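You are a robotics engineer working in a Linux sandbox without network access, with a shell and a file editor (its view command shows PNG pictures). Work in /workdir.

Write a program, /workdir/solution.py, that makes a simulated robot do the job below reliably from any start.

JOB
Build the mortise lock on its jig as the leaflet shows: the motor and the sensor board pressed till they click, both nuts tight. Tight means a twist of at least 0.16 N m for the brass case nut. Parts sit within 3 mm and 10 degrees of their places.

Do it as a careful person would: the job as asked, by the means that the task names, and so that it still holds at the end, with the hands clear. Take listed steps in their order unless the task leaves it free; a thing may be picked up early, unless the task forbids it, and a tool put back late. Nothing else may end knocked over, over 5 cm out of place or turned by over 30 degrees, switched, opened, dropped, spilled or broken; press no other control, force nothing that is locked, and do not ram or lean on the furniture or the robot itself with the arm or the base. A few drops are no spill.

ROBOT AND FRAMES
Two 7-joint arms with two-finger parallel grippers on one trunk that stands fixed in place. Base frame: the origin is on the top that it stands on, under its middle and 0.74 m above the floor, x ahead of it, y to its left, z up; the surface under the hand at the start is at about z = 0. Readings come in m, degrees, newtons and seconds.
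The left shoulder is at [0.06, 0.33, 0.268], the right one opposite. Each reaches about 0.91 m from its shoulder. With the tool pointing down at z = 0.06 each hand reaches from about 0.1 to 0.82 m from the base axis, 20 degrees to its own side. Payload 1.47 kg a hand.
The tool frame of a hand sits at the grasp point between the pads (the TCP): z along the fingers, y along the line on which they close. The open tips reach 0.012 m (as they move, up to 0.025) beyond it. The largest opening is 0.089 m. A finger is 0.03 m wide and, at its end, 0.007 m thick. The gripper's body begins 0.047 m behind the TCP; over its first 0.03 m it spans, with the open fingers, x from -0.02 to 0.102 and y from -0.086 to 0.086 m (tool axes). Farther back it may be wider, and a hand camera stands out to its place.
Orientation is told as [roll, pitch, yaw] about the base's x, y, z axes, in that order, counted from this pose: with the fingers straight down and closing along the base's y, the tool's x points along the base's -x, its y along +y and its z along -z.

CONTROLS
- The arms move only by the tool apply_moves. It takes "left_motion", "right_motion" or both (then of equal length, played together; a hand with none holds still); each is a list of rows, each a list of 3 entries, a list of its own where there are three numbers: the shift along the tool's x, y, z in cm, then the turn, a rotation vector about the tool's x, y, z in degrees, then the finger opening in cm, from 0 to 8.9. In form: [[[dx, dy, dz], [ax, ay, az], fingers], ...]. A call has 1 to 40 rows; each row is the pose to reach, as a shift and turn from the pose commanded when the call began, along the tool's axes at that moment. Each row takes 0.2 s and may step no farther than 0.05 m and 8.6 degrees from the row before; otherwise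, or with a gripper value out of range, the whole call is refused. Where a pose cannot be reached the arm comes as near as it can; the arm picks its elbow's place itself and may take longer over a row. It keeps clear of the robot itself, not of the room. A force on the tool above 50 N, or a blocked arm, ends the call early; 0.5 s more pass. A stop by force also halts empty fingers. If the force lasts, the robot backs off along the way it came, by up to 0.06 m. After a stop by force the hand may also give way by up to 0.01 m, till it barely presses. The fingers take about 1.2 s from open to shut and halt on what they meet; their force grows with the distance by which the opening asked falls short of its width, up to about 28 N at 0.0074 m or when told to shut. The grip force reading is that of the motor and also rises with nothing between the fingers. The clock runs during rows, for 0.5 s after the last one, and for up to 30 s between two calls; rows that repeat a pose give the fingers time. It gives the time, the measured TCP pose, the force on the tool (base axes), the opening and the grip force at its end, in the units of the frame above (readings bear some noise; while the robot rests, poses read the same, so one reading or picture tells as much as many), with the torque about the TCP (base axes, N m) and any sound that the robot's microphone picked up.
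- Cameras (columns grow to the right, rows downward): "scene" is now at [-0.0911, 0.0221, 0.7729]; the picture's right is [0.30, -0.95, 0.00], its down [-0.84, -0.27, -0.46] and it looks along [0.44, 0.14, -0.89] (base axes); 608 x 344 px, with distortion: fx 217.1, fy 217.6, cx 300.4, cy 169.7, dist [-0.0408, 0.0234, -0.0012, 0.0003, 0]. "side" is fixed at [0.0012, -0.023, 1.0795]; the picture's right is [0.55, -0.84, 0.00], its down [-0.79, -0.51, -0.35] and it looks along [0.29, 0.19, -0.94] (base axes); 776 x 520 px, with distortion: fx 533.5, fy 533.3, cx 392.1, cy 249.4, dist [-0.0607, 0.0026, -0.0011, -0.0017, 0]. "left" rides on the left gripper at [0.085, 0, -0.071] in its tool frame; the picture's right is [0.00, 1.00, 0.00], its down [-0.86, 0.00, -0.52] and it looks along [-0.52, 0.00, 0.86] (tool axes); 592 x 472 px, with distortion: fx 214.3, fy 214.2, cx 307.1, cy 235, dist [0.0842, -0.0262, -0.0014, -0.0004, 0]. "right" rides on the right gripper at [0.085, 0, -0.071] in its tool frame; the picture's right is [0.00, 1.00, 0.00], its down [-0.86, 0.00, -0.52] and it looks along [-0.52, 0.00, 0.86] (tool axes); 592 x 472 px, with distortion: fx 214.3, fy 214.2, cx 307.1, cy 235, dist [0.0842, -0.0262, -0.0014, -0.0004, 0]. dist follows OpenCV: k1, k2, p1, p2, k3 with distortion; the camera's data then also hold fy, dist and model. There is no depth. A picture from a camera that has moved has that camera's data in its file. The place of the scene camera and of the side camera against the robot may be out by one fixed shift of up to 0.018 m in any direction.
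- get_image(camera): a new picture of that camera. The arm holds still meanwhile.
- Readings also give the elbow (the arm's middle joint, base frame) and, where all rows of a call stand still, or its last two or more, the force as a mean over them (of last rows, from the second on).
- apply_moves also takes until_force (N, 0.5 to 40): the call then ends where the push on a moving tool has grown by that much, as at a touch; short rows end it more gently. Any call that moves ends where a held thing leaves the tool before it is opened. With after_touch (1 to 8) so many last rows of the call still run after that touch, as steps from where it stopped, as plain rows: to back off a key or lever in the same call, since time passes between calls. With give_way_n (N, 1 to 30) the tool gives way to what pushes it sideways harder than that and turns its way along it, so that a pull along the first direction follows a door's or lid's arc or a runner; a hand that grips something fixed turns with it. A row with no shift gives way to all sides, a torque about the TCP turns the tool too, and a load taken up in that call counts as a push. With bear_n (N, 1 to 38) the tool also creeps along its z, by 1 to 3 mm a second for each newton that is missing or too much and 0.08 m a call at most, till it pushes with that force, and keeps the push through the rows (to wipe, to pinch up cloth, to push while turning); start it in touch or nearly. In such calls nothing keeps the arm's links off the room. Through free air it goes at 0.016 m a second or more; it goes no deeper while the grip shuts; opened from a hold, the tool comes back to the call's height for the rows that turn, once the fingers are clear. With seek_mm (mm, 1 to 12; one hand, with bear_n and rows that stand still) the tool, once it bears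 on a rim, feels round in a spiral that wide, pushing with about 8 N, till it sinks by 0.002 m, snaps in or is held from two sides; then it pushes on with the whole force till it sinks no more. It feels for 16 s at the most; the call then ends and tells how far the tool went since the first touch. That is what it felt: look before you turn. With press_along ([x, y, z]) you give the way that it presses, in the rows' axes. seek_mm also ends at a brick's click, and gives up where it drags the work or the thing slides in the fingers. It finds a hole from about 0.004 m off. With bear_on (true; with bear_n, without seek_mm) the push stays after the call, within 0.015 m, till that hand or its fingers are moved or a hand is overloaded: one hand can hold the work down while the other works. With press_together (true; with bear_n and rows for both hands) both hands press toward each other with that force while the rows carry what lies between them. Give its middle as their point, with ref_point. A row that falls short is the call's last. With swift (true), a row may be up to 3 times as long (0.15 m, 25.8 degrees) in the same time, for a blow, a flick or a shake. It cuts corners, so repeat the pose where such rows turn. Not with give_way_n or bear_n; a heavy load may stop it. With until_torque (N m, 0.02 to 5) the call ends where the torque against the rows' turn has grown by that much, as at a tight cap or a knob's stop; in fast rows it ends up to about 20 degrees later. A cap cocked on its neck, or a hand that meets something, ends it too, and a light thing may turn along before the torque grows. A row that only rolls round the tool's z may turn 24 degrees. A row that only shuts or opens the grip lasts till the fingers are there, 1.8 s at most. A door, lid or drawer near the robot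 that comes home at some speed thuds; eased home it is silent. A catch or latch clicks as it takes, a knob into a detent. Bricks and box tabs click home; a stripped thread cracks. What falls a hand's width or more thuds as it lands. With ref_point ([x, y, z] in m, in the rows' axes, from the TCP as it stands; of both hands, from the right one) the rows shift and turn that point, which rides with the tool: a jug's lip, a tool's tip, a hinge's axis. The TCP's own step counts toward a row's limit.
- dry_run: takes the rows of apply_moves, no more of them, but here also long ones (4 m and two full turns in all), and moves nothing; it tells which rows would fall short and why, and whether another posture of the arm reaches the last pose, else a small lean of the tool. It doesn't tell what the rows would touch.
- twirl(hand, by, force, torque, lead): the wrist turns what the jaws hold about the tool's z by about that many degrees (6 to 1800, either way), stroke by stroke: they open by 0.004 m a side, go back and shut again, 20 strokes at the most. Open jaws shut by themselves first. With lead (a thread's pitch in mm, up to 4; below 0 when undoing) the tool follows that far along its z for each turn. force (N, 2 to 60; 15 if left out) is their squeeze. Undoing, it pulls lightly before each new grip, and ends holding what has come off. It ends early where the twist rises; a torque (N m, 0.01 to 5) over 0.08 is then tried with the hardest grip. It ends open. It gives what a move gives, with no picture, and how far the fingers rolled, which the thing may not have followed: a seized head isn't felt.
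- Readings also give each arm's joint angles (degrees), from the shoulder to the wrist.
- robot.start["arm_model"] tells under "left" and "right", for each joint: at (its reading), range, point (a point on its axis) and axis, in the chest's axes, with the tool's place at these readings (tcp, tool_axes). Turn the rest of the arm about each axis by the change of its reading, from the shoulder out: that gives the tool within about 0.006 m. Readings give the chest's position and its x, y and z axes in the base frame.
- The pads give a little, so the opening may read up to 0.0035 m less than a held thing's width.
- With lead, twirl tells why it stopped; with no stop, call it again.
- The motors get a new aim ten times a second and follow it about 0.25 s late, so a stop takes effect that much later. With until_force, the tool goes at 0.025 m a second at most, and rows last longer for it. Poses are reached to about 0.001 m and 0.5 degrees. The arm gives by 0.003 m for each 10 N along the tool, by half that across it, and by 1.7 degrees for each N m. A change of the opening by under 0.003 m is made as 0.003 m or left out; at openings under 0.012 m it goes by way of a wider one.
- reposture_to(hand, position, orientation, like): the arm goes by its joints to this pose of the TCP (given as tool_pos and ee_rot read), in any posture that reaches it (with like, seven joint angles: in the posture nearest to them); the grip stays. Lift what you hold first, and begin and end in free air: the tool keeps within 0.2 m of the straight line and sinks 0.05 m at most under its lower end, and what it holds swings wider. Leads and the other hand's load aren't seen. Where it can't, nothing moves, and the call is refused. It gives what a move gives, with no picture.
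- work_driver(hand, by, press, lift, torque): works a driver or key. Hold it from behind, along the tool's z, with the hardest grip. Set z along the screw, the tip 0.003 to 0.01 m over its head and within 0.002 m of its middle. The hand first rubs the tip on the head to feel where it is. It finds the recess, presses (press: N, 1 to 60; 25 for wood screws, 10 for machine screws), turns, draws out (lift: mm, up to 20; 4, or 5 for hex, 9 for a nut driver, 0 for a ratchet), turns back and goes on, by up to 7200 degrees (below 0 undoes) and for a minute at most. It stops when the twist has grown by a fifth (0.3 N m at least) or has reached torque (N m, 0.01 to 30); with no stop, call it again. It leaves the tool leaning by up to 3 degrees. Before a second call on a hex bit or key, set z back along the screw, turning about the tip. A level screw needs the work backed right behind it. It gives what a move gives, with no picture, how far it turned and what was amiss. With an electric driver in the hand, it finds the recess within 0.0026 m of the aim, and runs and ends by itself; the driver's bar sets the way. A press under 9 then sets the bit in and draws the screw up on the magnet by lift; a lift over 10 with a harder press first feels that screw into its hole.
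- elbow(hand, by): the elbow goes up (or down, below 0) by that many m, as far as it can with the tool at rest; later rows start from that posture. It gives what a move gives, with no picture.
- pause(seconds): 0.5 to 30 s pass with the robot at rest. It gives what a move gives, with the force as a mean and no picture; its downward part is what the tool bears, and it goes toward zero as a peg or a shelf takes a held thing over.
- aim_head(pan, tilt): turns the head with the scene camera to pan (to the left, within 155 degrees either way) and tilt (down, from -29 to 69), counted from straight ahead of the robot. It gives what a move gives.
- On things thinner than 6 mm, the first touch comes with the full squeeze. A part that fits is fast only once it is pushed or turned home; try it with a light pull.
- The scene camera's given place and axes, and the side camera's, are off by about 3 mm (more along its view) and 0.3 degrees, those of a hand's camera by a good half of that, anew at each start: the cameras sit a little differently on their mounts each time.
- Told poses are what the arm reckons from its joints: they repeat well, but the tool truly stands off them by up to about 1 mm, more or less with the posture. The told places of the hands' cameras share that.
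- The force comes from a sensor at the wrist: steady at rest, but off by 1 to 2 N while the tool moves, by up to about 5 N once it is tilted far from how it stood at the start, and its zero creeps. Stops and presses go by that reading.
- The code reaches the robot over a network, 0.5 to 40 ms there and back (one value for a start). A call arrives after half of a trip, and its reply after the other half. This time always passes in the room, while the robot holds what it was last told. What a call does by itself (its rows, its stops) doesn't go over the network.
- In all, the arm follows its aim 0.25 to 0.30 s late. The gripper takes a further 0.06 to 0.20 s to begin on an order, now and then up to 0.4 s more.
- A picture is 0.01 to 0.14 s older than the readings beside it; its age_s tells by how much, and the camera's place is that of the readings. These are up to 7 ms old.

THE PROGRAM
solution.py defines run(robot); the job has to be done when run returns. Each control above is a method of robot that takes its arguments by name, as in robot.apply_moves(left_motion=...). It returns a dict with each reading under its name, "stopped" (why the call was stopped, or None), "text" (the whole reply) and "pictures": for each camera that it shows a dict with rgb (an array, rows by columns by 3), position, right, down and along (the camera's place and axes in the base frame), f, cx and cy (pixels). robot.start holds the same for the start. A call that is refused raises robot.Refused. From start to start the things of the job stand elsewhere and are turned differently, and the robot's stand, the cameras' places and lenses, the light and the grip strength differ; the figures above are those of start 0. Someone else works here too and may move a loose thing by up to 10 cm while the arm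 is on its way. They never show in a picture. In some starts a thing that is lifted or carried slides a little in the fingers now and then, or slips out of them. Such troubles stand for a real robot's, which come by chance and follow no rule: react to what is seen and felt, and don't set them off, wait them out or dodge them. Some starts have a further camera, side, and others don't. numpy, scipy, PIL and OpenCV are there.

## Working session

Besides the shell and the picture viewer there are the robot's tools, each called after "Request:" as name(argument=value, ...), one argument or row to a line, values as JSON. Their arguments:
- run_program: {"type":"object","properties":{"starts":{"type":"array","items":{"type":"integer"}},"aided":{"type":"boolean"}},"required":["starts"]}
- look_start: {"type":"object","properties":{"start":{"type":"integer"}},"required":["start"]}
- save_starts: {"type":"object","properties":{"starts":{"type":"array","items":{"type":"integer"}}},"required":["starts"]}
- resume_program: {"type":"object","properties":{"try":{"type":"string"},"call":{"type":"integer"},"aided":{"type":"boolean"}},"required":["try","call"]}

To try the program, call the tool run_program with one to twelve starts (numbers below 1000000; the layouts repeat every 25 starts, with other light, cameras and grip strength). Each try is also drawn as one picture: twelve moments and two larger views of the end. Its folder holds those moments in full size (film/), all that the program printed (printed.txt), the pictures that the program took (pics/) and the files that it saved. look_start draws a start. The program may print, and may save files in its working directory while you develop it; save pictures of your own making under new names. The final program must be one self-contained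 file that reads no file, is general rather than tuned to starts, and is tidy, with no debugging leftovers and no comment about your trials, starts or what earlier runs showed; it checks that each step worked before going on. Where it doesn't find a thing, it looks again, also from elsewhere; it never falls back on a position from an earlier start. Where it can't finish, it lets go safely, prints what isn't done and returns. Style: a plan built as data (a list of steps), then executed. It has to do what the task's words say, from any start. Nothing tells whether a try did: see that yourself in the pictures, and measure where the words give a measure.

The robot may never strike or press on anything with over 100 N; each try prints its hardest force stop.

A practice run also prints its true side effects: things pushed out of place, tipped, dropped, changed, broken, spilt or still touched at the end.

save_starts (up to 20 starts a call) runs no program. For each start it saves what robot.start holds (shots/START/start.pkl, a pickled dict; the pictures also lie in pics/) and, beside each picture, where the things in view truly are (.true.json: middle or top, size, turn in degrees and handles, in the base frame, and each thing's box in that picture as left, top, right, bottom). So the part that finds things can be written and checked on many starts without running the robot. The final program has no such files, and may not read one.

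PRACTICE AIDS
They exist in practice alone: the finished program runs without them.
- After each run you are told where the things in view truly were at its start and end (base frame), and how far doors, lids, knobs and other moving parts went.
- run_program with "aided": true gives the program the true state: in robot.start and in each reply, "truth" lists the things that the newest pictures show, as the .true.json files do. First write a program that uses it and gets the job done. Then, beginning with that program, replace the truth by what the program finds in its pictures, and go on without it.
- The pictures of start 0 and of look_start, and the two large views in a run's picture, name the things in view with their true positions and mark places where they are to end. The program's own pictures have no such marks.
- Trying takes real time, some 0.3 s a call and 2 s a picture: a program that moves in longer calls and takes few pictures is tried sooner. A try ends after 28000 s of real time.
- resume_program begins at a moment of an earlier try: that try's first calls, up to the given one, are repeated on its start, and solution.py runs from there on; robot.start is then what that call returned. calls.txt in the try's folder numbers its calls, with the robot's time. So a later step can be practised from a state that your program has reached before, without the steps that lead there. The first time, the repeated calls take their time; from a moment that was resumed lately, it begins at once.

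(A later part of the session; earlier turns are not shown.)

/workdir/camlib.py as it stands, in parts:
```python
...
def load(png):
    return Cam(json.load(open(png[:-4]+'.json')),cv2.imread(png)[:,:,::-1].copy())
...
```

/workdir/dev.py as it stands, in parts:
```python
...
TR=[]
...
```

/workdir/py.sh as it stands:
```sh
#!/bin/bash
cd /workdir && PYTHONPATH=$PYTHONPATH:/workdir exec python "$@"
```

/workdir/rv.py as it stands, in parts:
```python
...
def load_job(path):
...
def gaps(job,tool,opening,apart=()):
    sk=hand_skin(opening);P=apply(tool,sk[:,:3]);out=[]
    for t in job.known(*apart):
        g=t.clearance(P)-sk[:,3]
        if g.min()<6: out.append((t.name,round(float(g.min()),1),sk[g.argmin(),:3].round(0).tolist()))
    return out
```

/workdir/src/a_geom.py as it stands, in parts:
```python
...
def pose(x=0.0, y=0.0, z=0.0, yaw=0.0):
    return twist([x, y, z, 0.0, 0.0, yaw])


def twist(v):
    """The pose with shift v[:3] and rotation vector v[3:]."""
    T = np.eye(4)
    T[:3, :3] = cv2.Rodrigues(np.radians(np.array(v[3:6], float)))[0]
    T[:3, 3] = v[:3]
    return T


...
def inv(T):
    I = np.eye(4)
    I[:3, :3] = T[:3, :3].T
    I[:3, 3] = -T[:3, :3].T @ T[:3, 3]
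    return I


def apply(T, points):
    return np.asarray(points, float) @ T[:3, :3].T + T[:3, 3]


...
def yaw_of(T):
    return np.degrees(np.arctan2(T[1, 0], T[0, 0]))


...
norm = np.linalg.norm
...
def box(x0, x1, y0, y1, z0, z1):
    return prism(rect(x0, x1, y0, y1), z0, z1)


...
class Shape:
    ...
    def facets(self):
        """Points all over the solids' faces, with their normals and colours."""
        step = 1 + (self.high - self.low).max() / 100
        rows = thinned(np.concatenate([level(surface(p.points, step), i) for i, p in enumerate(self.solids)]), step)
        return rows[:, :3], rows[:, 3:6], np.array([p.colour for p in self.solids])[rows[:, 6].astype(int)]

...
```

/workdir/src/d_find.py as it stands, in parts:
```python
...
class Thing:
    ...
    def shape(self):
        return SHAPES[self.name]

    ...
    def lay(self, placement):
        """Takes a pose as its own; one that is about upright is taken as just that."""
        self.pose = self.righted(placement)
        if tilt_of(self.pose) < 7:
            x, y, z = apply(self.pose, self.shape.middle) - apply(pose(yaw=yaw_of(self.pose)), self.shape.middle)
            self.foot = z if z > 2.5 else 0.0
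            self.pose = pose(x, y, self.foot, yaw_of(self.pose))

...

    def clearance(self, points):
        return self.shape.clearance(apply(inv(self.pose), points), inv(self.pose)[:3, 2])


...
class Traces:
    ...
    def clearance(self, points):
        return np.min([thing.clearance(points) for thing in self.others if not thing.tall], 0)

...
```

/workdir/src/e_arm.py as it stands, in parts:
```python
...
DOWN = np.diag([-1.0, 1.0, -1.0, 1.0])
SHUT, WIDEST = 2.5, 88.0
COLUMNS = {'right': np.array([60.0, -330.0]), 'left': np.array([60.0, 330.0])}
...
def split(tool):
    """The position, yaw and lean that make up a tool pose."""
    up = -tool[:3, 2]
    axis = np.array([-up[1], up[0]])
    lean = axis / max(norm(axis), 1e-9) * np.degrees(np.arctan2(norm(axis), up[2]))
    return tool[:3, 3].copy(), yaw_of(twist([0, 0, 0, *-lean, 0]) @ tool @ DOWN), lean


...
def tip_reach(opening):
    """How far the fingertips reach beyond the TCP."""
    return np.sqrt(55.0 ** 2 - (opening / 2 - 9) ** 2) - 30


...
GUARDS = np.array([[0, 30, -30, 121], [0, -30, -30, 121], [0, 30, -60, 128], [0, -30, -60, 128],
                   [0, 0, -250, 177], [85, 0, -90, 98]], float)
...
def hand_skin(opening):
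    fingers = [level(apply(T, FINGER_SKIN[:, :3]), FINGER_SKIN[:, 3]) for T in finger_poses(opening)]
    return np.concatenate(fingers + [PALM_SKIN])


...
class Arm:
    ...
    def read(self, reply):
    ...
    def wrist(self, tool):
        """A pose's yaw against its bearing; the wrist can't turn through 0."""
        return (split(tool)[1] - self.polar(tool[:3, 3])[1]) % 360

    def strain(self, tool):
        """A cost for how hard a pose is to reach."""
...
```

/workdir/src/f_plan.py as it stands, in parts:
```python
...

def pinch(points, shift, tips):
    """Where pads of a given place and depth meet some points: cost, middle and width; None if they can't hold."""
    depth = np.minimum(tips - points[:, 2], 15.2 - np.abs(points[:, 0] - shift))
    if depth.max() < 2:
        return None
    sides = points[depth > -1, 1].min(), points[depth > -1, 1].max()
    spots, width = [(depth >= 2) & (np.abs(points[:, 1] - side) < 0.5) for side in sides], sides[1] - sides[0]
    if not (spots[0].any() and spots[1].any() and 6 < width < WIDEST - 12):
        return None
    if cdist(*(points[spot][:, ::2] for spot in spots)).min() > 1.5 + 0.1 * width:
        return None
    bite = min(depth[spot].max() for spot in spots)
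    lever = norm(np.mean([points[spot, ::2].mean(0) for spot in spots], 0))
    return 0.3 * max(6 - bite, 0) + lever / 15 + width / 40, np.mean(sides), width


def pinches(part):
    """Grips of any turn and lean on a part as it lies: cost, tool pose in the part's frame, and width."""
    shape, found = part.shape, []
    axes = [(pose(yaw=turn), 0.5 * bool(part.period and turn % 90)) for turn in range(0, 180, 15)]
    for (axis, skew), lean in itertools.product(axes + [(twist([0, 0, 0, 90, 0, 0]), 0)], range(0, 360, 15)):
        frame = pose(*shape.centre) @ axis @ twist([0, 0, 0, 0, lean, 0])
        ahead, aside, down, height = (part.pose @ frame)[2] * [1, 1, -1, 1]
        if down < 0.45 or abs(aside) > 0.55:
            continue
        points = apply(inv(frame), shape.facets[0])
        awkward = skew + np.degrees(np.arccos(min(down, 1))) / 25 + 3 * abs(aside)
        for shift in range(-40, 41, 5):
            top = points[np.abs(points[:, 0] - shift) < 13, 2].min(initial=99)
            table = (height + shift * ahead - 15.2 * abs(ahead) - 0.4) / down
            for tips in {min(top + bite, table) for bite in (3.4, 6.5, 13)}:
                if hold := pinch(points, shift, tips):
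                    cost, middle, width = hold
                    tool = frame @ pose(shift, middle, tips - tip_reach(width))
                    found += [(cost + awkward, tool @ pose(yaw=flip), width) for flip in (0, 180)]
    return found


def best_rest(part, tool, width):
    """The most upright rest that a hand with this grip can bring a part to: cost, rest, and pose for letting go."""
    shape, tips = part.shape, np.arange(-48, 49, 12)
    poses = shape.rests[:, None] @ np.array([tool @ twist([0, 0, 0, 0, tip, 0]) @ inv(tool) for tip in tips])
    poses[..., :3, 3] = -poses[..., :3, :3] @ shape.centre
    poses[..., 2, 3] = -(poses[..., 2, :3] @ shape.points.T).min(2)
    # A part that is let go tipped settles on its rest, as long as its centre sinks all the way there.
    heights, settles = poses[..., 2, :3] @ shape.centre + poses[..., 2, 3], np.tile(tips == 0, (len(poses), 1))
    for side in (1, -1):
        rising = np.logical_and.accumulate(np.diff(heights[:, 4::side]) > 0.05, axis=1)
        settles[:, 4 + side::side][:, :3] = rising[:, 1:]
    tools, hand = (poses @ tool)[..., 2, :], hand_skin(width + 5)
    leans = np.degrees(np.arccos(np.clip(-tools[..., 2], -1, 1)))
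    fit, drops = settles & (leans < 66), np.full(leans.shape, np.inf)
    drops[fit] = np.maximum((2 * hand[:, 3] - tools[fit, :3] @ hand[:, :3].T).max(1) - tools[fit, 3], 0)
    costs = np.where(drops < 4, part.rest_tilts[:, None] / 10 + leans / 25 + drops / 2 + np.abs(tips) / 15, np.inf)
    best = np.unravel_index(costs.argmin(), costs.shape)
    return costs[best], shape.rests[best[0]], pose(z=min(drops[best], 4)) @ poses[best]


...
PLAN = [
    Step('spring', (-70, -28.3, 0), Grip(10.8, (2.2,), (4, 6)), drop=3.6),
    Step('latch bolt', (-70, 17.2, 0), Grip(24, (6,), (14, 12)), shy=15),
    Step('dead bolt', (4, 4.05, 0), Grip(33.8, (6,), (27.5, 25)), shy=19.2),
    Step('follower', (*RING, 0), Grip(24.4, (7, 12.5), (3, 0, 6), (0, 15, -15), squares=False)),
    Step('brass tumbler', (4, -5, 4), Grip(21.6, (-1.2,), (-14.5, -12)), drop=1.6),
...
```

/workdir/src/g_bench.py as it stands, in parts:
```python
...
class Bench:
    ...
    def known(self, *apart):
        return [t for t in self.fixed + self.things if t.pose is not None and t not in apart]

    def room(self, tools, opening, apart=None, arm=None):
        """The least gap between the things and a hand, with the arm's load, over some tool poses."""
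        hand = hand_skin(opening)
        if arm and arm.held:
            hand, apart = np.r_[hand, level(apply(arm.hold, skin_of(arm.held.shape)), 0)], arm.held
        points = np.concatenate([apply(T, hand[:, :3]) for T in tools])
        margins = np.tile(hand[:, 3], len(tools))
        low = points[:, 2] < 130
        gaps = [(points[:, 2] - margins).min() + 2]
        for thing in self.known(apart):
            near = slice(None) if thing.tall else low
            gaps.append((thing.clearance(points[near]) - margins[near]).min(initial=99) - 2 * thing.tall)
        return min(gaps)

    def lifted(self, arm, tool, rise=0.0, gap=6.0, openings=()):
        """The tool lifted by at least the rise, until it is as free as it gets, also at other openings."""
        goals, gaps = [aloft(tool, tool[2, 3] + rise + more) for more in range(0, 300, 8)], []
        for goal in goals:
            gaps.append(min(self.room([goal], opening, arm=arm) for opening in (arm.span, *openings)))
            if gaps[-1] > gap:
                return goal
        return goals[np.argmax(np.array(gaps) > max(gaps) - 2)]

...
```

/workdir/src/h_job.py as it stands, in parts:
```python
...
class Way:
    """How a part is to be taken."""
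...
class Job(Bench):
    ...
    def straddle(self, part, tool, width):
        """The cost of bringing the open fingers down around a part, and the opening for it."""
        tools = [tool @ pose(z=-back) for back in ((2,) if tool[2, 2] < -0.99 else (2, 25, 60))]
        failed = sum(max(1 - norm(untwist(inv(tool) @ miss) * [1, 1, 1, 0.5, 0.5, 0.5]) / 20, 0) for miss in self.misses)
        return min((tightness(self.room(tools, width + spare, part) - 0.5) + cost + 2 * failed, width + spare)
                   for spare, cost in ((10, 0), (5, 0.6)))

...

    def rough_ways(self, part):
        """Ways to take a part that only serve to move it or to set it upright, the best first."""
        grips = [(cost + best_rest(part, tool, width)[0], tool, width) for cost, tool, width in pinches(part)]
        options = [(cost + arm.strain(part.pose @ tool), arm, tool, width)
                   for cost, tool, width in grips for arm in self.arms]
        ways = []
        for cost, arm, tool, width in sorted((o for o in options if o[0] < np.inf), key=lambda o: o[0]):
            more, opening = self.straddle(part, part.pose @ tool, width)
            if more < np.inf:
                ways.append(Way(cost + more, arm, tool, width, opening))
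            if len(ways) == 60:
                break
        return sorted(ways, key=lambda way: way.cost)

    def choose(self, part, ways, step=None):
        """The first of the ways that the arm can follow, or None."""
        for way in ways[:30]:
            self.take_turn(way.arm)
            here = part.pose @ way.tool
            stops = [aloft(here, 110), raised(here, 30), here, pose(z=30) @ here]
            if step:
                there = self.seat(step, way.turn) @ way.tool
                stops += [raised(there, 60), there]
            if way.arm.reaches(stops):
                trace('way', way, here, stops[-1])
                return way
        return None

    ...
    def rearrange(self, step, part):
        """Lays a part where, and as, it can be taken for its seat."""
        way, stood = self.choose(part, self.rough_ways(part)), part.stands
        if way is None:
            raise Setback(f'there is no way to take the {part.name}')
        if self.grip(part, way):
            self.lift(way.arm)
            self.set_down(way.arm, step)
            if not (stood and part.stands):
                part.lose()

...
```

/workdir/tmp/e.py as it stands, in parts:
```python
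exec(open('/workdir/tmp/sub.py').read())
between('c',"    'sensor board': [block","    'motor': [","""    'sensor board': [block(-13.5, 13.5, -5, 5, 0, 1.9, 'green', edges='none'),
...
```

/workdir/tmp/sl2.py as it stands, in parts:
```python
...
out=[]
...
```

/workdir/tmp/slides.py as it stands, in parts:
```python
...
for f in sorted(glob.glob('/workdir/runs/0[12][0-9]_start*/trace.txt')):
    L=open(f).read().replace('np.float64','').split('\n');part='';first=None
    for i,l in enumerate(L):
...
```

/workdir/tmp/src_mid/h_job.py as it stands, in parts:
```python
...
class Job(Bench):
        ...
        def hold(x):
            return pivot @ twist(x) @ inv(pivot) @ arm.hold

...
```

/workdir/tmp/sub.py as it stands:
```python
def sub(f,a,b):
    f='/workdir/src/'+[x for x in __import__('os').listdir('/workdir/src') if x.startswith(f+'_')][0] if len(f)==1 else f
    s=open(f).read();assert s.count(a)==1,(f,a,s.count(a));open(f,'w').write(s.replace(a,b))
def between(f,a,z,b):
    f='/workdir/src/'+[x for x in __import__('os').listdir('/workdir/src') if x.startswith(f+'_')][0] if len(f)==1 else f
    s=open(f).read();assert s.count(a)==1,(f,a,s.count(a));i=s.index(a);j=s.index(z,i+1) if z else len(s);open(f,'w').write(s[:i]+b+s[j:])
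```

```bash
cd /workdir && cat > tmp/gap2.py <<'E'
from rv import *
from scipy.optimize import differential_evolution
import sys
job,step=load_job('runs/022_start9/state_0106.pkl')
part=next(t for t in job.things if t.name=='spring');part.lay(pose(612,433,0,12))
leaf=next(t for t in job.things if t.name=='leaflet');cart=next(t for t in job.things if t.name=='large carton')
C=np.array([612,433,5.5]);W=apply(part.pose,part.shape.facets[0])
def tool(x):
    az,lean,aside,shift=x
    F=pose(*C)@pose(yaw=az)@twist([0,0,0,aside,0,0])@twist([0,0,0,0,lean,0])@DOWN@pose(shift)
    p=apply(inv(F),W);p=p[np.abs(p[:,0])<16.2]
    if len(p)<20: return None
    a,b=p[:,1].min(),p[:,1].max();w=b-a+4
    F=F@pose(0,(a+b)/2,-tip_reach(w));h=hand_skin(w)
    z=apply(F,h[:,:3])[:,2];F=F@pose(z=((z-h[:,3]).min()-0.3)/-F[2,2])
    q=apply(inv(F),W);d=np.minimum(tip_reach(w)-q[:,2],15.2-np.abs(q[:,0]))
    return F,w,d.max(),h
def gap(x,show=False):
    t=tool(x)
    if t is None: return -99
    F,w,bite,h=t;P=apply(F,h[:,:3])
    g=[leaf.clearance(P)-h[:,3],cart.clearance(P)-h[:,3]]
    if show: print('w',round(w,1),'bite',round(bite,1),[(round(k.min(),1),h[k.argmin(),:3].round(0)) for k in g])
    return min(g[0].min(),g[1].min())+3*min(bite-6,0)
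for lo in range(-180,180,60):
  for A in (8,16):
    r=differential_evolution(lambda x:-gap(x),[(lo,lo+60),(-60,60),(-A,A),(-22,22)],maxiter=14,popsize=10,seed=1,polish=False)
    print(lo,A,round(-r.fun,1),r.x,end=' ');gap(r.x,True)
E
timeout 550 ./py.sh tmp/gap2.py | sed 's/np.float64//g; s/array//g'
```

```text
-180 8 -10.9 [-120.61    3.44    6.69   -4.09] w 29.0 bite 7.1 [((-10.6), ([-27.,  44., -80.])), ((-10.9), ([ 32., -45., -57.]))]
-180 16 -11.0 [-120.1    17.78    9.82   17.68] w 21.7 bite 6.5 [((-11.0), ([ -28.,   40., -106.])), ((-10.5), ([ 34., -36., -66.]))]
-120 8 -14.8 [-62.11 -16.95   7.94 -17.46] w 17.2 bite 6.6 [((-14.8), ([-58., -17., -81.])), ((-13.2), ([ 72.,  12., -78.]))]
-120 16 -10.6 [-115.2    15.     12.2    14.75] w 23.5 bite 5.6 [((-9.0), ([-52.,  17., -81.])), ((-9.4), ([ 34., -36., -66.]))]
-60 8 -14.6 [-50.52 -21.69   7.95 -21.91] w 17.4 bite 6.4 [((-14.5), ([-58., -17., -81.])), ((-14.6), ([ 29.,  50., -57.]))]
-60 16 -12.7 [-57.15 -20.93  11.44 -21.35] w 17.0 bite 5.9 [((-11.4), ([-58.,  -6., -81.])), ((-12.4), ([ 34.,  38., -73.]))]
0 8 -11.4 [ 59.39 -15.46  -7.27 -19.03] w 20.1 bite 7.1 [((-11.4), ([ 33., -39., -98.])), ((-11.4), ([-24.,  45., -57.]))]
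0 16 -9.7 [ 59.52  -6.7  -10.09  -4.79] w 28.9 bite 6.0 [((-9.7), ([ 33., -44., -80.])), ((-9.7), ([-24.,  45., -57.]))]
60 8 -6.9 [70.97  3.84 -7.83  8.29] w 25.6 bite 7.4 [((-6.9), ([ 72., -12., -78.])), ((-6.0), ([-27.,  44., -80.]))]
60 16 -4.7 [ 72.61   0.29 -14.34   2.85] w 25.5 bite 6.6 [((-2.5), ([ 94., -12., -66.])), ((-4.7), ([-58.,  17., -81.]))]
120 8 -18.3 [142.19  10.88   7.04  20.94] w 18.8 bite 6.0 [((-18.2), ([  8.,  62., -36.])), ((-18.2), ([-23., -48., -72.]))]
120 16 -22.4 [136.6  -17.55   8.92 -13.26] w 23.7 bite 6.1 [((-22.4), ([ 72.,  12., -78.])), ((-22.1), ([ -8., -65., -36.]))]
```

```bash
cd /workdir && cp -r src tmp/src_028 && python - <<'E'
exec(open('/workdir/tmp/sub.py').read())
sub('f','''    if cdist(*(points[spot][:, ::2] for spot in spots)).min() > 1.5 + 0.1 * width:
        return None
    bite = min(depth[spot].max() for spot in spots)
    lever = norm(np.mean([points[spot, ::2].mean(0) for spot in spots], 0))
    return 0.3 * max(6 - bite, 0) + lever / 15 + width / 40, np.mean(sides), width
''','''    # Where the pads don't face each other across the part, they will turn it before they hold it.
    askew = cdist(*(points[spot][:, ::2] for spot in spots)).min()
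    bite = min(depth[spot].max() for spot in spots)
    lever = norm(np.mean([points[spot, ::2].mean(0) for spot in spots], 0))
    cost = 0.3 * max(6 - bite, 0) + lever / 15 + width / 40 + (askew > 1.5 + 0.1 * width) * (8 + askew / 3)
    return cost, np.mean(sides), width
''')
sub('f','''def pinches(part):
    """Grips of any turn and lean on a part as it lies: cost, tool pose in the part's frame, and width."""''','''def pinches(part, spacing):
    """Grips on a part as it lies, turned and leaning in steps: cost, tool pose in the part's frame, and width."""''')
sub('f','for turn in range(0, 180, 15)]\n    for (axis, skew), lean in itertools.product(axes + [(twist([0, 0, 0, 90, 0, 0]), 0)], range(0, 360, 15)):','for turn in np.arange(0, 180, spacing)]\n    for (axis, skew), lean in itertools.product(axes + [(twist([0, 0, 0, 90, 0, 0]), 0)], np.arange(0, 360, spacing)):')
sub('f','if down < 0.45 or','if down < 0.35 or')
between('h','    def rough_ways(self, part):','    def choose(','''    def rough_ways(self, part, spacing):
        """Ways to take a part that only serve to move it or to set it upright, the best first."""
        options, ways = [], []
        for cost, tool, width in pinches(part, spacing):
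            strains = [(strain, arm) for arm in self.arms if (strain := arm.strain(part.pose @ tool)) < np.inf]
            if strains:
                cost += best_rest(part, tool, width)[0]
                options += [(cost + strain, arm, tool, width) for strain, arm in strains if cost < np.inf]
        for cost, arm, tool, width in sorted(options, key=lambda option: option[0]):
            more, opening = self.straddle(part, part.pose @ tool, width)
            if more < np.inf:
                ways.append(Way(cost + more, arm, tool, width, opening))
            if len(ways) == 60:
                break
        return sorted(ways, key=lambda way: way.cost)

''')
sub('h','''        way, stood = self.choose(part, self.rough_ways(part)), part.stands
''','''        stood = part.stands
        way = self.choose(part, self.rough_ways(part, 15)) or self.choose(part, self.rough_ways(part, 7.5))
''')
E
cat > tmp/t1.py <<'E'
from rv import *
import time
job,step=load_job('runs/028_start32/state_0121.pkl')
part=next(t for t in job.things if t.name=='spring');job.misses=[]
def show(part):
  for sp in (15,7.5):
    t=time.time();W=job.rough_ways(part,sp);print(sp,len(W),f'{time.time()-t:.0f}s')
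    for w in W[:3]:
        T=part.pose@w.tool;print('  ',round(w.cost,1),w.arm.side,round(w.width,1),split(T)[0],round(split(T)[1]),split(T)[2],(cdist(list(COLUMNS.values()),apply(T,GUARDS[:,:3])[:,:2])-GUARDS[:,3]).min().round(1))
part.lay(pose(114,278,0,174.5));show(part)
job,step=load_job('runs/028_start10/state_0090.pkl');job.misses=[]
part=next(t for t in job.things if t.name=='spring')
part.lay(pose(552,560,0,16));show(part)
E
./py.sh tmp/t1.py
```

```text
15 0 0s
7.5 0 1s
15 0 13s
7.5 0 49s
```

```bash
cd /workdir && cat > tmp/gap3.py <<'E'
from rv import *
from scipy.optimize import differential_evolution
import sys
def case(state,P0):
  job,step=load_job(state);print(state)
  part=next(t for t in job.things if t.name=='spring');part.lay(P0)
  C=apply(part.pose,part.shape.middle);W=apply(part.pose,part.shape.facets[0])
  near=[t for t in job.known(part) if t.clearance(C[None]+np.array([[0,0,0],[60,0,0],[-60,0,0],[0,60,0],[0,-60,0]])).min()<50];print([(t.name,round(t.clearance(W).min(),1)) for t in near if t.clearance(W).min()<99])
  def tool(x):
    az,lean,aside,shift=x
    F=pose(*C)@pose(yaw=az)@twist([0,0,0,aside,0,0])@twist([0,0,0,0,lean,0])@DOWN@pose(shift)
    p=apply(inv(F),W);p=p[np.abs(p[:,0])<16.2]
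    if len(p)<20: return None
    a,b=p[:,1].min(),p[:,1].max();w=b-a+5
    F=F@pose(0,(a+b)/2,-tip_reach(w));h=hand_skin(w)
    z=apply(F,h[:,:3])[:,2];F=F@pose(z=((z-h[:,3]).min()-0.3)/-F[2,2])
    q=apply(inv(F),W);d=np.minimum(tip_reach(w)-q[:,2],15.2-np.abs(q[:,0]))
    return F,w,min(d[q[:,1]>1].max(initial=-9),d[q[:,1]<-1].max(initial=-9)),h
  def gap(x,show=False):
    t=tool(x)
    if t is None: return -99
    F,w,bite,h=t;P=apply(F,h[:,:3])
    g=[t.clearance(P)-h[:,3] for t in near];guard=(cdist(list(COLUMNS.values()),apply(F,GUARDS[:,:3])[:,:2])-GUARDS[:,3]).min()
    if show: print('w',round(w,1),'bite',round(bite,1),'guard',round(guard,1),[(t.name,round(k.min(),1),h[k.argmin(),:3].round(0)) for t,k in zip(near,g) if k.min()<9])
    return min(min(k.min() for k in g),guard+4)+3*min(bite-4,0)
  for lo in range(-180,180,60):
    r=differential_evolution(lambda x:-gap(x),[(lo,lo+60),(-70,70),(-8,8),(-25,25)],maxiter=12,popsize=10,seed=1,polish=False)
    if -r.fun>-12: print(lo,round(-r.fun,1),r.x,end=' ');gap(r.x,True)
case('runs/028_start32/state_0121.pkl',pose(114,278,0,174.5))
case('runs/028_start10/state_0090.pkl',pose(552,560,0,16))
E
timeout 550 ./py.sh tmp/gap3.py | sed 's/np.float64//g; s/array//g'
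```

```text
runs/028_start32/state_0121.pkl
[('column', (-0.3)), ('latch bolt', (31.7))]
-180 172.2 [-178.05  -69.99    2.01   20.3 ] w 31.1 bite -9.0 guard 207.2 []
-120 81.9 [-100.58  -69.97   -0.5    21.34] w 15.4 bite -9.0 guard 116.9 []
-60 29.3 [-44.04 -69.91   3.12  15.82] w 31.4 bite -9.0 guard 67.1 []
0 131.9 [ 47.81 -69.96   6.99  22.1 ] w 14.0 bite -9.0 guard 166.9 []
60 132.6 [119.51 -65.82   2.66  23.24] w 13.7 bite -9.0 guard 167.6 []
120 197.4 [128.03 -69.64   3.82  23.82] w 10.9 bite -9.0 guard 232.4 []
runs/028_start10/state_0090.pkl
[('large carton', (3.0)), ('sleeve', (19.0))]
-180 65.7 [-127.94   69.91    1.19  -21.08] w 19.9 bite -9.0 guard 100.7 []
-120 480.6 [-76.66 -69.76  -2.3   22.7 ] w 14.6 bite -9.0 guard 515.6 []
-60 398.0 [-56.82 -69.91  -7.54  17.37] w 20.2 bite -9.0 guard 433.0 []
0 109.4 [ 59.2  -65.14   2.72  21.6 ] w 17.0 bite -9.0 guard 144.4 []
60 440.1 [118.78 -69.06   1.69  24.41] w 10.5 bite -9.0 guard 475.1 []
120 0.9 [178.55  15.04  -3.7   -3.5 ] w 32.5 bite 4.2 guard 291.8 [('large carton', (0.9), ([15., 23., 25.])), ('sleeve', (1.6), ([-15., -23.,  13.]))]
```

```bash
cd /workdir && sed -i 's/return min(min(k.min() for k in g),guard+4)+3\*min(bite-4,0)/return min(min(k.min() for k in g),guard+4,10)+8*min(bite-4,0)/' tmp/gap3.py && sed -i "s/near=\[t for t in job.known(part) if /near=[t for t in job.known(part) if t.tall and /; s/if -r.fun>-12/if -r.fun>-25/" tmp/gap3.py && timeout 550 ./py.sh tmp/gap3.py | sed 's/np.float64//g; s/array//g'
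```

```text
runs/028_start32/state_0121.pkl
[('column', (-0.3))]
-120 1.4 [-67.04  67.96  -1.71  11.05] w 26.3 bite 4.5 guard -2.6 [('column', (6.2), ([ -5., -20.,  25.]))]
-60 7.7 [-45.44  66.61  -1.5    9.89] w 31.2 bite 4.8 guard 3.7 []
0 -14.6 [ 1.52 66.88  1.82 10.07] w 31.5 bite 4.8 guard -18.6 [('column', (-1.6), ([-10.,  22.,  25.]))]
60 -7.6 [117.63 -48.62   1.16  -7.6 ] w 27.7 bite 4.1 guard -11.6 [('column', (5.4), ([-0., 17., 25.]))]
120 -2.8 [138.45 -47.6   -0.26  -7.35] w 31.7 bite 4.4 guard -6.8 [('column', (6.3), ([ -4., -16.,  25.]))]
runs/028_start10/state_0090.pkl
[('large carton', (3.0))]
-180 6.2 [-179.26   14.03    0.66  -10.22] w 32.3 bite 4.0 guard 298.6 [('large carton', (6.3), ([ 33.,  39., -57.]))]
-120 -22.4 [-119.05   59.44    3.91   10.84] w 30.6 bite 4.9 guard 195.4 [('large carton', (-22.4), ([ 10.,  60., -31.]))]
-60 8.3 [ -1.17 -13.6    0.49  11.26] w 32.4 bite 4.0 guard 298.1 [('large carton', (8.3), ([-15., -23.,  25.]))]
0 6.5 [  0.78 -12.12  -0.88  12.22] w 32.3 bite 3.9 guard 305.2 [('large carton', (7.4), ([-41.,  17., -81.]))]
60 -10.4 [118.91  66.47  -7.48   9.48] w 21.0 bite 4.6 guard 380.1 [('large carton', (-10.4), ([  8., -64., -36.]))]
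120 6.5 [178.61  14.74  -0.36  -9.68] w 32.4 bite 4.0 guard 295.4 [('large carton', (6.9), ([15., 23., 25.]))]
```

```bash
cd /workdir && python - <<'E'
exec(open('/workdir/tmp/sub.py').read())
sub('f','for bite in (3.4, 6.5, 13)}','for bite in (3.4, 6.5, 13, 22)}')
E
./py.sh tmp/t1.py; cat > tmp/mc.py <<'E'
from rv import *
import sys,time
rng=np.random.default_rng(int(sys.argv[1]))
runs=['025_start25','028_start1','025_start27','022_start3','028_start29','025_start30','028_start31','028_start32','028_start33','022_start9','028_start10','025_start11']
jobs=[load_job(sorted(glob.glob(f'runs/{r}/state_*.pkl'))[0])[0] for r in runs]
t0=time.time();n=0;rough=0;fine=0;bad=[]
while time.time()-t0<float(sys.argv[2]):
    k=rng.integers(len(runs));job=jobs[k];r=runs[k];i=rng.integers(4);step=PLAN[i]
    if r.endswith('t9') and i==0: continue
    saved={t:t.pose for t in job.things}
    try:
        part=next(t for t in job.things if t.name==step.part)
        for t in job.things:
            if t.name in [s.part for s in PLAN[:i]]: t.pose=None
        a=rng.uniform(0,7);d=rng.uniform(50,100)
        part.pose=pose(d*np.cos(a),d*np.sin(a))@part.pose@pose(yaw=rng.uniform(-20,20))
        P=apply(part.pose,part.shape.facets[0][::3]);g=sorted((round(float(min(t.clearance(P).min(),99))),t.name) for t in job.known(part))
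        if g[0][0]<3 or P[:,0].min()<0 or P[:,1].max()>760: continue
        n+=1;job.misses=[];TR.clear();c=cdist(P[:,:2],list(COLUMNS.values())).min()
        if g[0][0]>25 and c>150 and min(x for x,m in g if m in('leaflet','large carton','small carton','pole'))>45: continue
        if job.ways(step,part): continue
        rough+=1
        if job.rough_ways(part,15): continue
        fine+=1
        ok=job.rough_ways(part,7.5)
        print('fine' if ok else 'NOWAY',r,part.name,part.pose[:2,3].round(),round(yaw_of(part.pose)),g[:3],flush=True)
        if not ok: bad.append((r,i,part.pose))
    finally:
        for t,T in saved.items(): t.pose=T
print(n,rough,fine,len(bad));pickle.dump(bad,open(f'tmp/bad{sys.argv[1]}.pkl','wb'))
E
(timeout 500 ./py.sh tmp/mc.py 1 350 > tmp/mc1.txt 2>&1 & timeout 500 ./py.sh tmp/mc.py 2 350 > tmp/mc2.txt 2>&1; wait); cat tmp/mc1.txt tmp/mc2.txt
```

```text
15 0 0s
7.5 0 1s
15 0 14s
7.5 0 50s
263 50 0 0
fine 028_start32 spring [121. 279.] 0 [(5, 'column'), (25, 'latch bolt'), (99, 'bar')]
181 47 1 0
```

```bash
cd /workdir && ./py.sh - <<'E'
import pickle,glob,numpy as np
for r in sorted(glob.glob('runs/02[0-8]_start*')):
    try: V=pickle.load(open(r+'/views.pkl','rb'))
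    except Exception: continue
    last={};out=[]
    for v in V:
        names=[t['name'] for t in v['truth']]
        for t in v['truth']:
            n=t['name']
            if 'nut' in n or 'sleeve' in n: continue
            c=1000*np.array(t['centre'])
            if n in last:
                d=np.linalg.norm((c-last[n][0])[:2])
                if d>15 and c[2]<19 and last[n][0][2]<19 and n not in held: out.append((v['index'],v['step'],n.split()[-2][:5]+n.split()[-1][:5],last[n][0][:2].tolist(),c[:2].tolist(),round(d),last[n][1],t['yaw'],t['tilt']))
            last[n]=(c,t['yaw'])
        if v['index']==1: held=set()
        if v['held']: held|={n for n in last if all(w in n for w in v['held'].split())}
    for o in out: print(r[5:],*o)
E
```

```text
021_start1 54 follower bronzfollo [186.0, 162.0] [187.0, 242.0] 80 -75.0 -85.0 0
023_start2 51 dead bolt tumblplate [415.0, 404.0] [374.0, 406.0] 41 -90.0 -106.0 22
023_start4 40 dead bolt deadbolt [256.0, 405.0] [311.0, 429.0] 60 176.0 -161.0 0
025_start10 28 spring boltsprin [475.0, 504.0] [552.0, 560.0] 95 16.0 16.0 63
028_start1 39 dead bolt deadbolt [516.0, 524.0] [489.0, 573.0] 56 -18.0 -6.0 0
028_start1 40 dead bolt deadbolt [489.0, 573.0] [481.0, 588.0] 17 -6.0 -2.0 0
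028_start31 113 motor drivemotor [477.0, -3.0] [428.0, -27.0] 55 -20.0 -15.0 0
028_start32 26 spring boltsprin [152.0, 329.0] [114.0, 278.0] 64 -179.0 -5.0 149
028_start33 30 spring bronzfollo [141.0, 231.0] [94.0, 220.0] 48 -6.0 -6.0 0
028_start33 31 latch bolt bronzfollo [94.0, 220.0] [51.0, 211.0] 44 -6.0 -12.0 0
```

```bash
cd /workdir && ./py.sh - <<'E'
from rv import *
job,step=load_job('runs/028_start32/state_0121.pkl')
part=next(t for t in job.things if t.name=='spring')
part.lay(pose(114,278,0,174.5));job.misses=[]
P=pinches(part,7.5);print(len(P))
rows=[]
for cost,tool,width in P:
    T=part.pose@tool
    g=(cdist(list(COLUMNS.values()),apply(T,GUARDS[:,:3])[:,:2])-GUARDS[:,3]).min()
    if g>-10 and abs(split(T)[1])<90: rows.append((g,cost,width,*split(T)[0],split(T)[1],norm(split(T)[2]),job.room([T@pose(z=-2)],width+5,part),best_rest(part,tool,width)[0],job.arms[0].strain(T),job.arms[0].wrist(T)));print(gaps(job,T@pose(z=-2),width+5,[part]))
rows=np.array(rows);print(rows[np.argsort(-rows[:,0])[:14]])
E
```

```text
2988
[('column', 5.5, [-3.0, 20.0, 25.0]), ('latch bolt', 4.6, [-15.0, -16.0, -13.0])]
[('column', 3.4, [-8.0, 20.0, 25.0]), ('jig', -1.1, [-58.0, 17.0, -100.0]), ('latch bolt', 4.3, [-15.0, -21.0, -18.0])]
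[('column', 3.2, [-5.0, 23.0, 25.0]), ('jig', -5.9, [-58.0, 17.0, -87.0]), ('latch bolt', -1.1, [-15.0, -25.0, -13.0])]
[[ -7.1    4.93  27.49 127.63 270.75  25.96 -28.    60.     3.48   2.4     inf 248.42]
 [ -8.05   5.11  27.49 125.25 272.02  27.01 -28.    67.5   -1.14   2.66    inf 248.19]
 [ -9.1    5.19  26.37 133.07 273.69  24.42 -13.    67.5   -5.88   0.9     inf 263.9 ]]
```

```bash
cd /workdir && python - <<'E'
exec(open('/workdir/tmp/sub.py').read())
between('f','def pinch(points, shift, tips):','def best_rest(','''def pinch(points, shift, tips):
    """Where pads of a given place and depth meet some points: cost, middle and width; None if they can't hold."""
    depth = np.minimum(tips - points[:, 2], 15.2 - np.abs(points[:, 0] - shift))
    if depth.max() < 2:
        return None
    sides = points[depth > -1, 1].min(), points[depth > -1, 1].max()
    width = sides[1] - sides[0]
    for least in (2, 0.5):
        spots = [(depth >= least) & (np.abs(points[:, 1] - side) < 0.5) for side in sides]
        if spots[0].any() and spots[1].any() and 6 < width < WIDEST - 12:
            askew = cdist(*(points[spot][:, ::2] for spot in spots)).min()
            bite = min(depth[spot].max() for spot in spots)
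            lever = norm(np.mean([points[spot, ::2].mean(0) for spot in spots], 0))
            # Pads that barely meet the part, or don't face each other across it, may only turn it.
            doubt = 8 + askew / 3 if least < 2 or askew > 1.5 + 0.1 * width else 0
            return 0.3 * max(6 - bite, 0) + lever / 15 + width / 40 + doubt, np.mean(sides), width
    return None


def pinches(part, phase):
    """Grips on a part as it lies: cost, tool pose in the part's frame, and width; the phase shifts their grid."""
    shape, found = part.shape, []
    turns, leans, shifts = (np.arange(*grid) + grid[2] * share
                            for grid, share in zip(((0, 180, 15), (0, 360, 15), (-40, 41, 5)), phase))
    axes = [(pose(yaw=turn), 0.5 * bool(part.period and turn % 90)) for turn in turns]
    for (axis, skew), lean in itertools.product(axes + [(twist([0, 0, 0, 90, 0, 0]), 0)], leans):
        frame = pose(*shape.centre) @ axis @ twist([0, 0, 0, 0, lean, 0])
        ahead, aside, down, height = (part.pose @ frame)[2] * [1, 1, -1, 1]
        if down < 0.35 or abs(aside) > 0.55:
            continue
        points = apply(inv(frame), shape.facets[0])
        awkward = skew + np.degrees(np.arccos(min(down, 1))) / 25 + 3 * abs(aside)
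        for shift in shifts:
            top = points[np.abs(points[:, 0] - shift) < 13, 2].min(initial=99)
            table = (height + shift * ahead - 15.2 * abs(ahead) - 0.4) / down
            for tips in {min(top + bite, table) for bite in (3.4, 6.5, 13, 22)}:
                if hold := pinch(points, shift, tips):
                    cost, middle, width = hold
                    tool = frame @ pose(shift, middle, tips - tip_reach(width))
                    found += [(cost + awkward, tool @ pose(yaw=flip), width) for flip in (0, 180)]
    return found


''')
sub('h','def rough_ways(self, part, spacing):','def rough_ways(self, part, phase):')
sub('h','pinches(part, spacing)','pinches(part, phase)')
E
cat > tmp/t1.py <<'E'
from rv import *
import time
job,step=load_job('runs/028_start32/state_0121.pkl')
part=next(t for t in job.things if t.name=='spring');job.misses=[]
def show(part,N):
  for sp in [(0,0,0),*np.random.default_rng(0).random((N,3))]:
    t=time.time();W=job.rough_ways(part,sp);print(sp,len(W),f'{time.time()-t:.0f}s')
    for w in W[:2]:
        T=part.pose@w.tool;print('  ',round(w.cost,1),w.arm.side,round(w.width,1),split(T)[0],round(split(T)[1]),split(T)[2],(cdist(list(COLUMNS.values()),apply(T,GUARDS[:,:3])[:,:2])-GUARDS[:,3]).min().round(1))
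part.lay(pose(114,278,0,174.5));show(part,10)
next(t for t in job.things if t.name=='latch bolt').pose=None;print('no latch');show(part,10)
job,step=load_job('runs/028_start10/state_0090.pkl');job.misses=[]
part=next(t for t in job.things if t.name=='spring')
part.lay(pose(552,560,0,16));show(part,3)
E
./py.sh tmp/t1.py
```

```text
(0, 0, 0) 1 0s
   21.9 right 27.2 [126.58 269.03  25.97] -35 [34.84 48.85] -3.9
[0.64 0.27 0.04] 3 1s
   14.1 right 27.5 [128.91 270.75  24.92] -26 [28.02 57.59] -5.9
   22.0 left 27.5 [128.91 270.75  24.92] -26 [28.02 57.59] -5.9
[0.02 0.81 0.91] 0 0s
[0.61 0.73 0.54] 0 0s
[0.94 0.82 0.  ] 1 0s
   22.0 right 27.2 [125.49 269.5   26.61] -36 [34.03 46.03] -5.3
[0.86 0.03 0.73] 0 0s
[0.18 0.86 0.54] 0 0s
[0.3  0.42 0.03] 0 1s
[0.12 0.67 0.65] 0 0s
[0.62 0.38 1.  ] 1 1s
   23.0 right 26.7 [123.28 269.88  27.49] -41 [43.37 49.42] -3.4
[0.98 0.69 0.65] 0 0s
no latch
(0, 0, 0) 1 0s
   21.9 right 27.2 [126.58 269.03  25.97] -35 [34.84 48.85] -3.9
[0.64 0.27 0.04] 3 0s
   14.1 right 27.5 [128.91 270.75  24.92] -26 [28.02 57.59] -5.9
   22.0 left 27.5 [128.91 270.75  24.92] -26 [28.02 57.59] -5.9
[0.02 0.81 0.91] 0 0s
[0.61 0.73 0.54] 0 0s
[0.94 0.82 0.  ] 1 0s
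   22.0 right 27.2 [125.49 269.5   26.61] -36 [34.03 46.03] -5.3
[0.86 0.03 0.73] 0 0s
[0.18 0.86 0.54] 0 0s
[0.3  0.42 0.03] 0 1s
[0.12 0.67 0.65] 0 0s
[0.62 0.38 1.  ] 1 1s
   23.0 right 26.7 [123.28 269.88  27.49] -41 [43.37 49.42] -3.4
[0.98 0.69 0.65] 0 0s
(0, 0, 0) 0 24s
[0.64 0.27 0.04] 0 25s
[0.02 0.81 0.91] 0 23s
[0.61 0.73 0.54] 0 24s
```

```bash
cd /workdir && python - <<'E'
exec(open('/workdir/tmp/sub.py').read())
between('g','        low = points[:, 2] < 130\n','    def lifted(','''        gaps = [(points[:, 2] - margins).min() + 2]
        for tall, near in ((True, slice(None)), (False, points[:, 2] < 130)):
            some, needs = points[near], margins[near] + 2 * tall
            low, high = some.min(0, initial=np.inf), some.max(0, initial=-np.inf)
            gaps += [(thing.clearance(some) - needs).min() for thing in self.known(apart)
                     if thing.tall == tall and thing.near(low, high)]
        return min(gaps)

''')
sub('d','''    def clearance(self, points):
        return self.shape.clearance(apply(inv(self.pose)''','''    def near(self, low, high):
        """Tells whether it may come within 50 mm of a box."""
        middle, half = apply(self.pose, self.shape.middle), np.abs(self.pose[:3, :3]) @ (self.shape.high - self.shape.middle)
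        return np.maximum(low - middle - half, middle - half - high).max() < 50

    def clearance(self, points):
        return self.shape.clearance(apply(inv(self.pose)''')
sub('h','''            if strains:
''','''            if strains and self.room([part.pose @ tool @ pose(z=-2)], width + 5, part) > 0.7:
''')
E
sed -i 's/show(part,10)/show(part,24)/; /no latch/d; s/print(sp,len(W)/W and print(sp,len(W)/; s/show(part,3)/t=time.time();show(part,24);print(time.time()-t)/; s/W\[:2\]/W[:1]/' tmp/t1.py; ./py.sh tmp/t1.py
```

```text
(0, 0, 0) 1 0s
   21.9 right 27.2 [126.58 269.03  25.97] -35 [34.84 48.85] -3.9
[0.64 0.27 0.04] 3 0s
   14.1 right 27.5 [128.91 270.75  24.92] -26 [28.02 57.59] -5.9
[0.94 0.82 0.  ] 1 0s
   22.0 right 27.2 [125.49 269.5   26.61] -36 [34.03 46.03] -5.3
[0.62 0.38 1.  ] 1 0s
   23.0 right 26.7 [123.28 269.88  27.49] -41 [43.37 49.42] -3.4
[0.69 0.39 0.14] 1 0s
   23.8 right 26.8 [122.23 271.08  27.51] -40 [42.47 50.3 ] -5.3
[0.59 0.34 0.39] 1 0s
   22.7 right 26.7 [123.59 269.49  24.65] -42 [43.19 48.67] -2.9
[0.89 0.23 0.62] 1 0s
   22.0 right 27.1 [124.73 269.87  26.91] -37 [38.29 50.54] -4.3
[0.34 0.15 0.45] 3 0s
   21.7 right 12.3 [117.22 253.09  26.8 ] -75 [60.26 15.63] -5.5
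[0.4  0.2  0.09] 2 0s
   12.7 right 27.5 [127.61 270.32  25.21] -29 [30.95 54.85] -5.5
51.122268199920654
```

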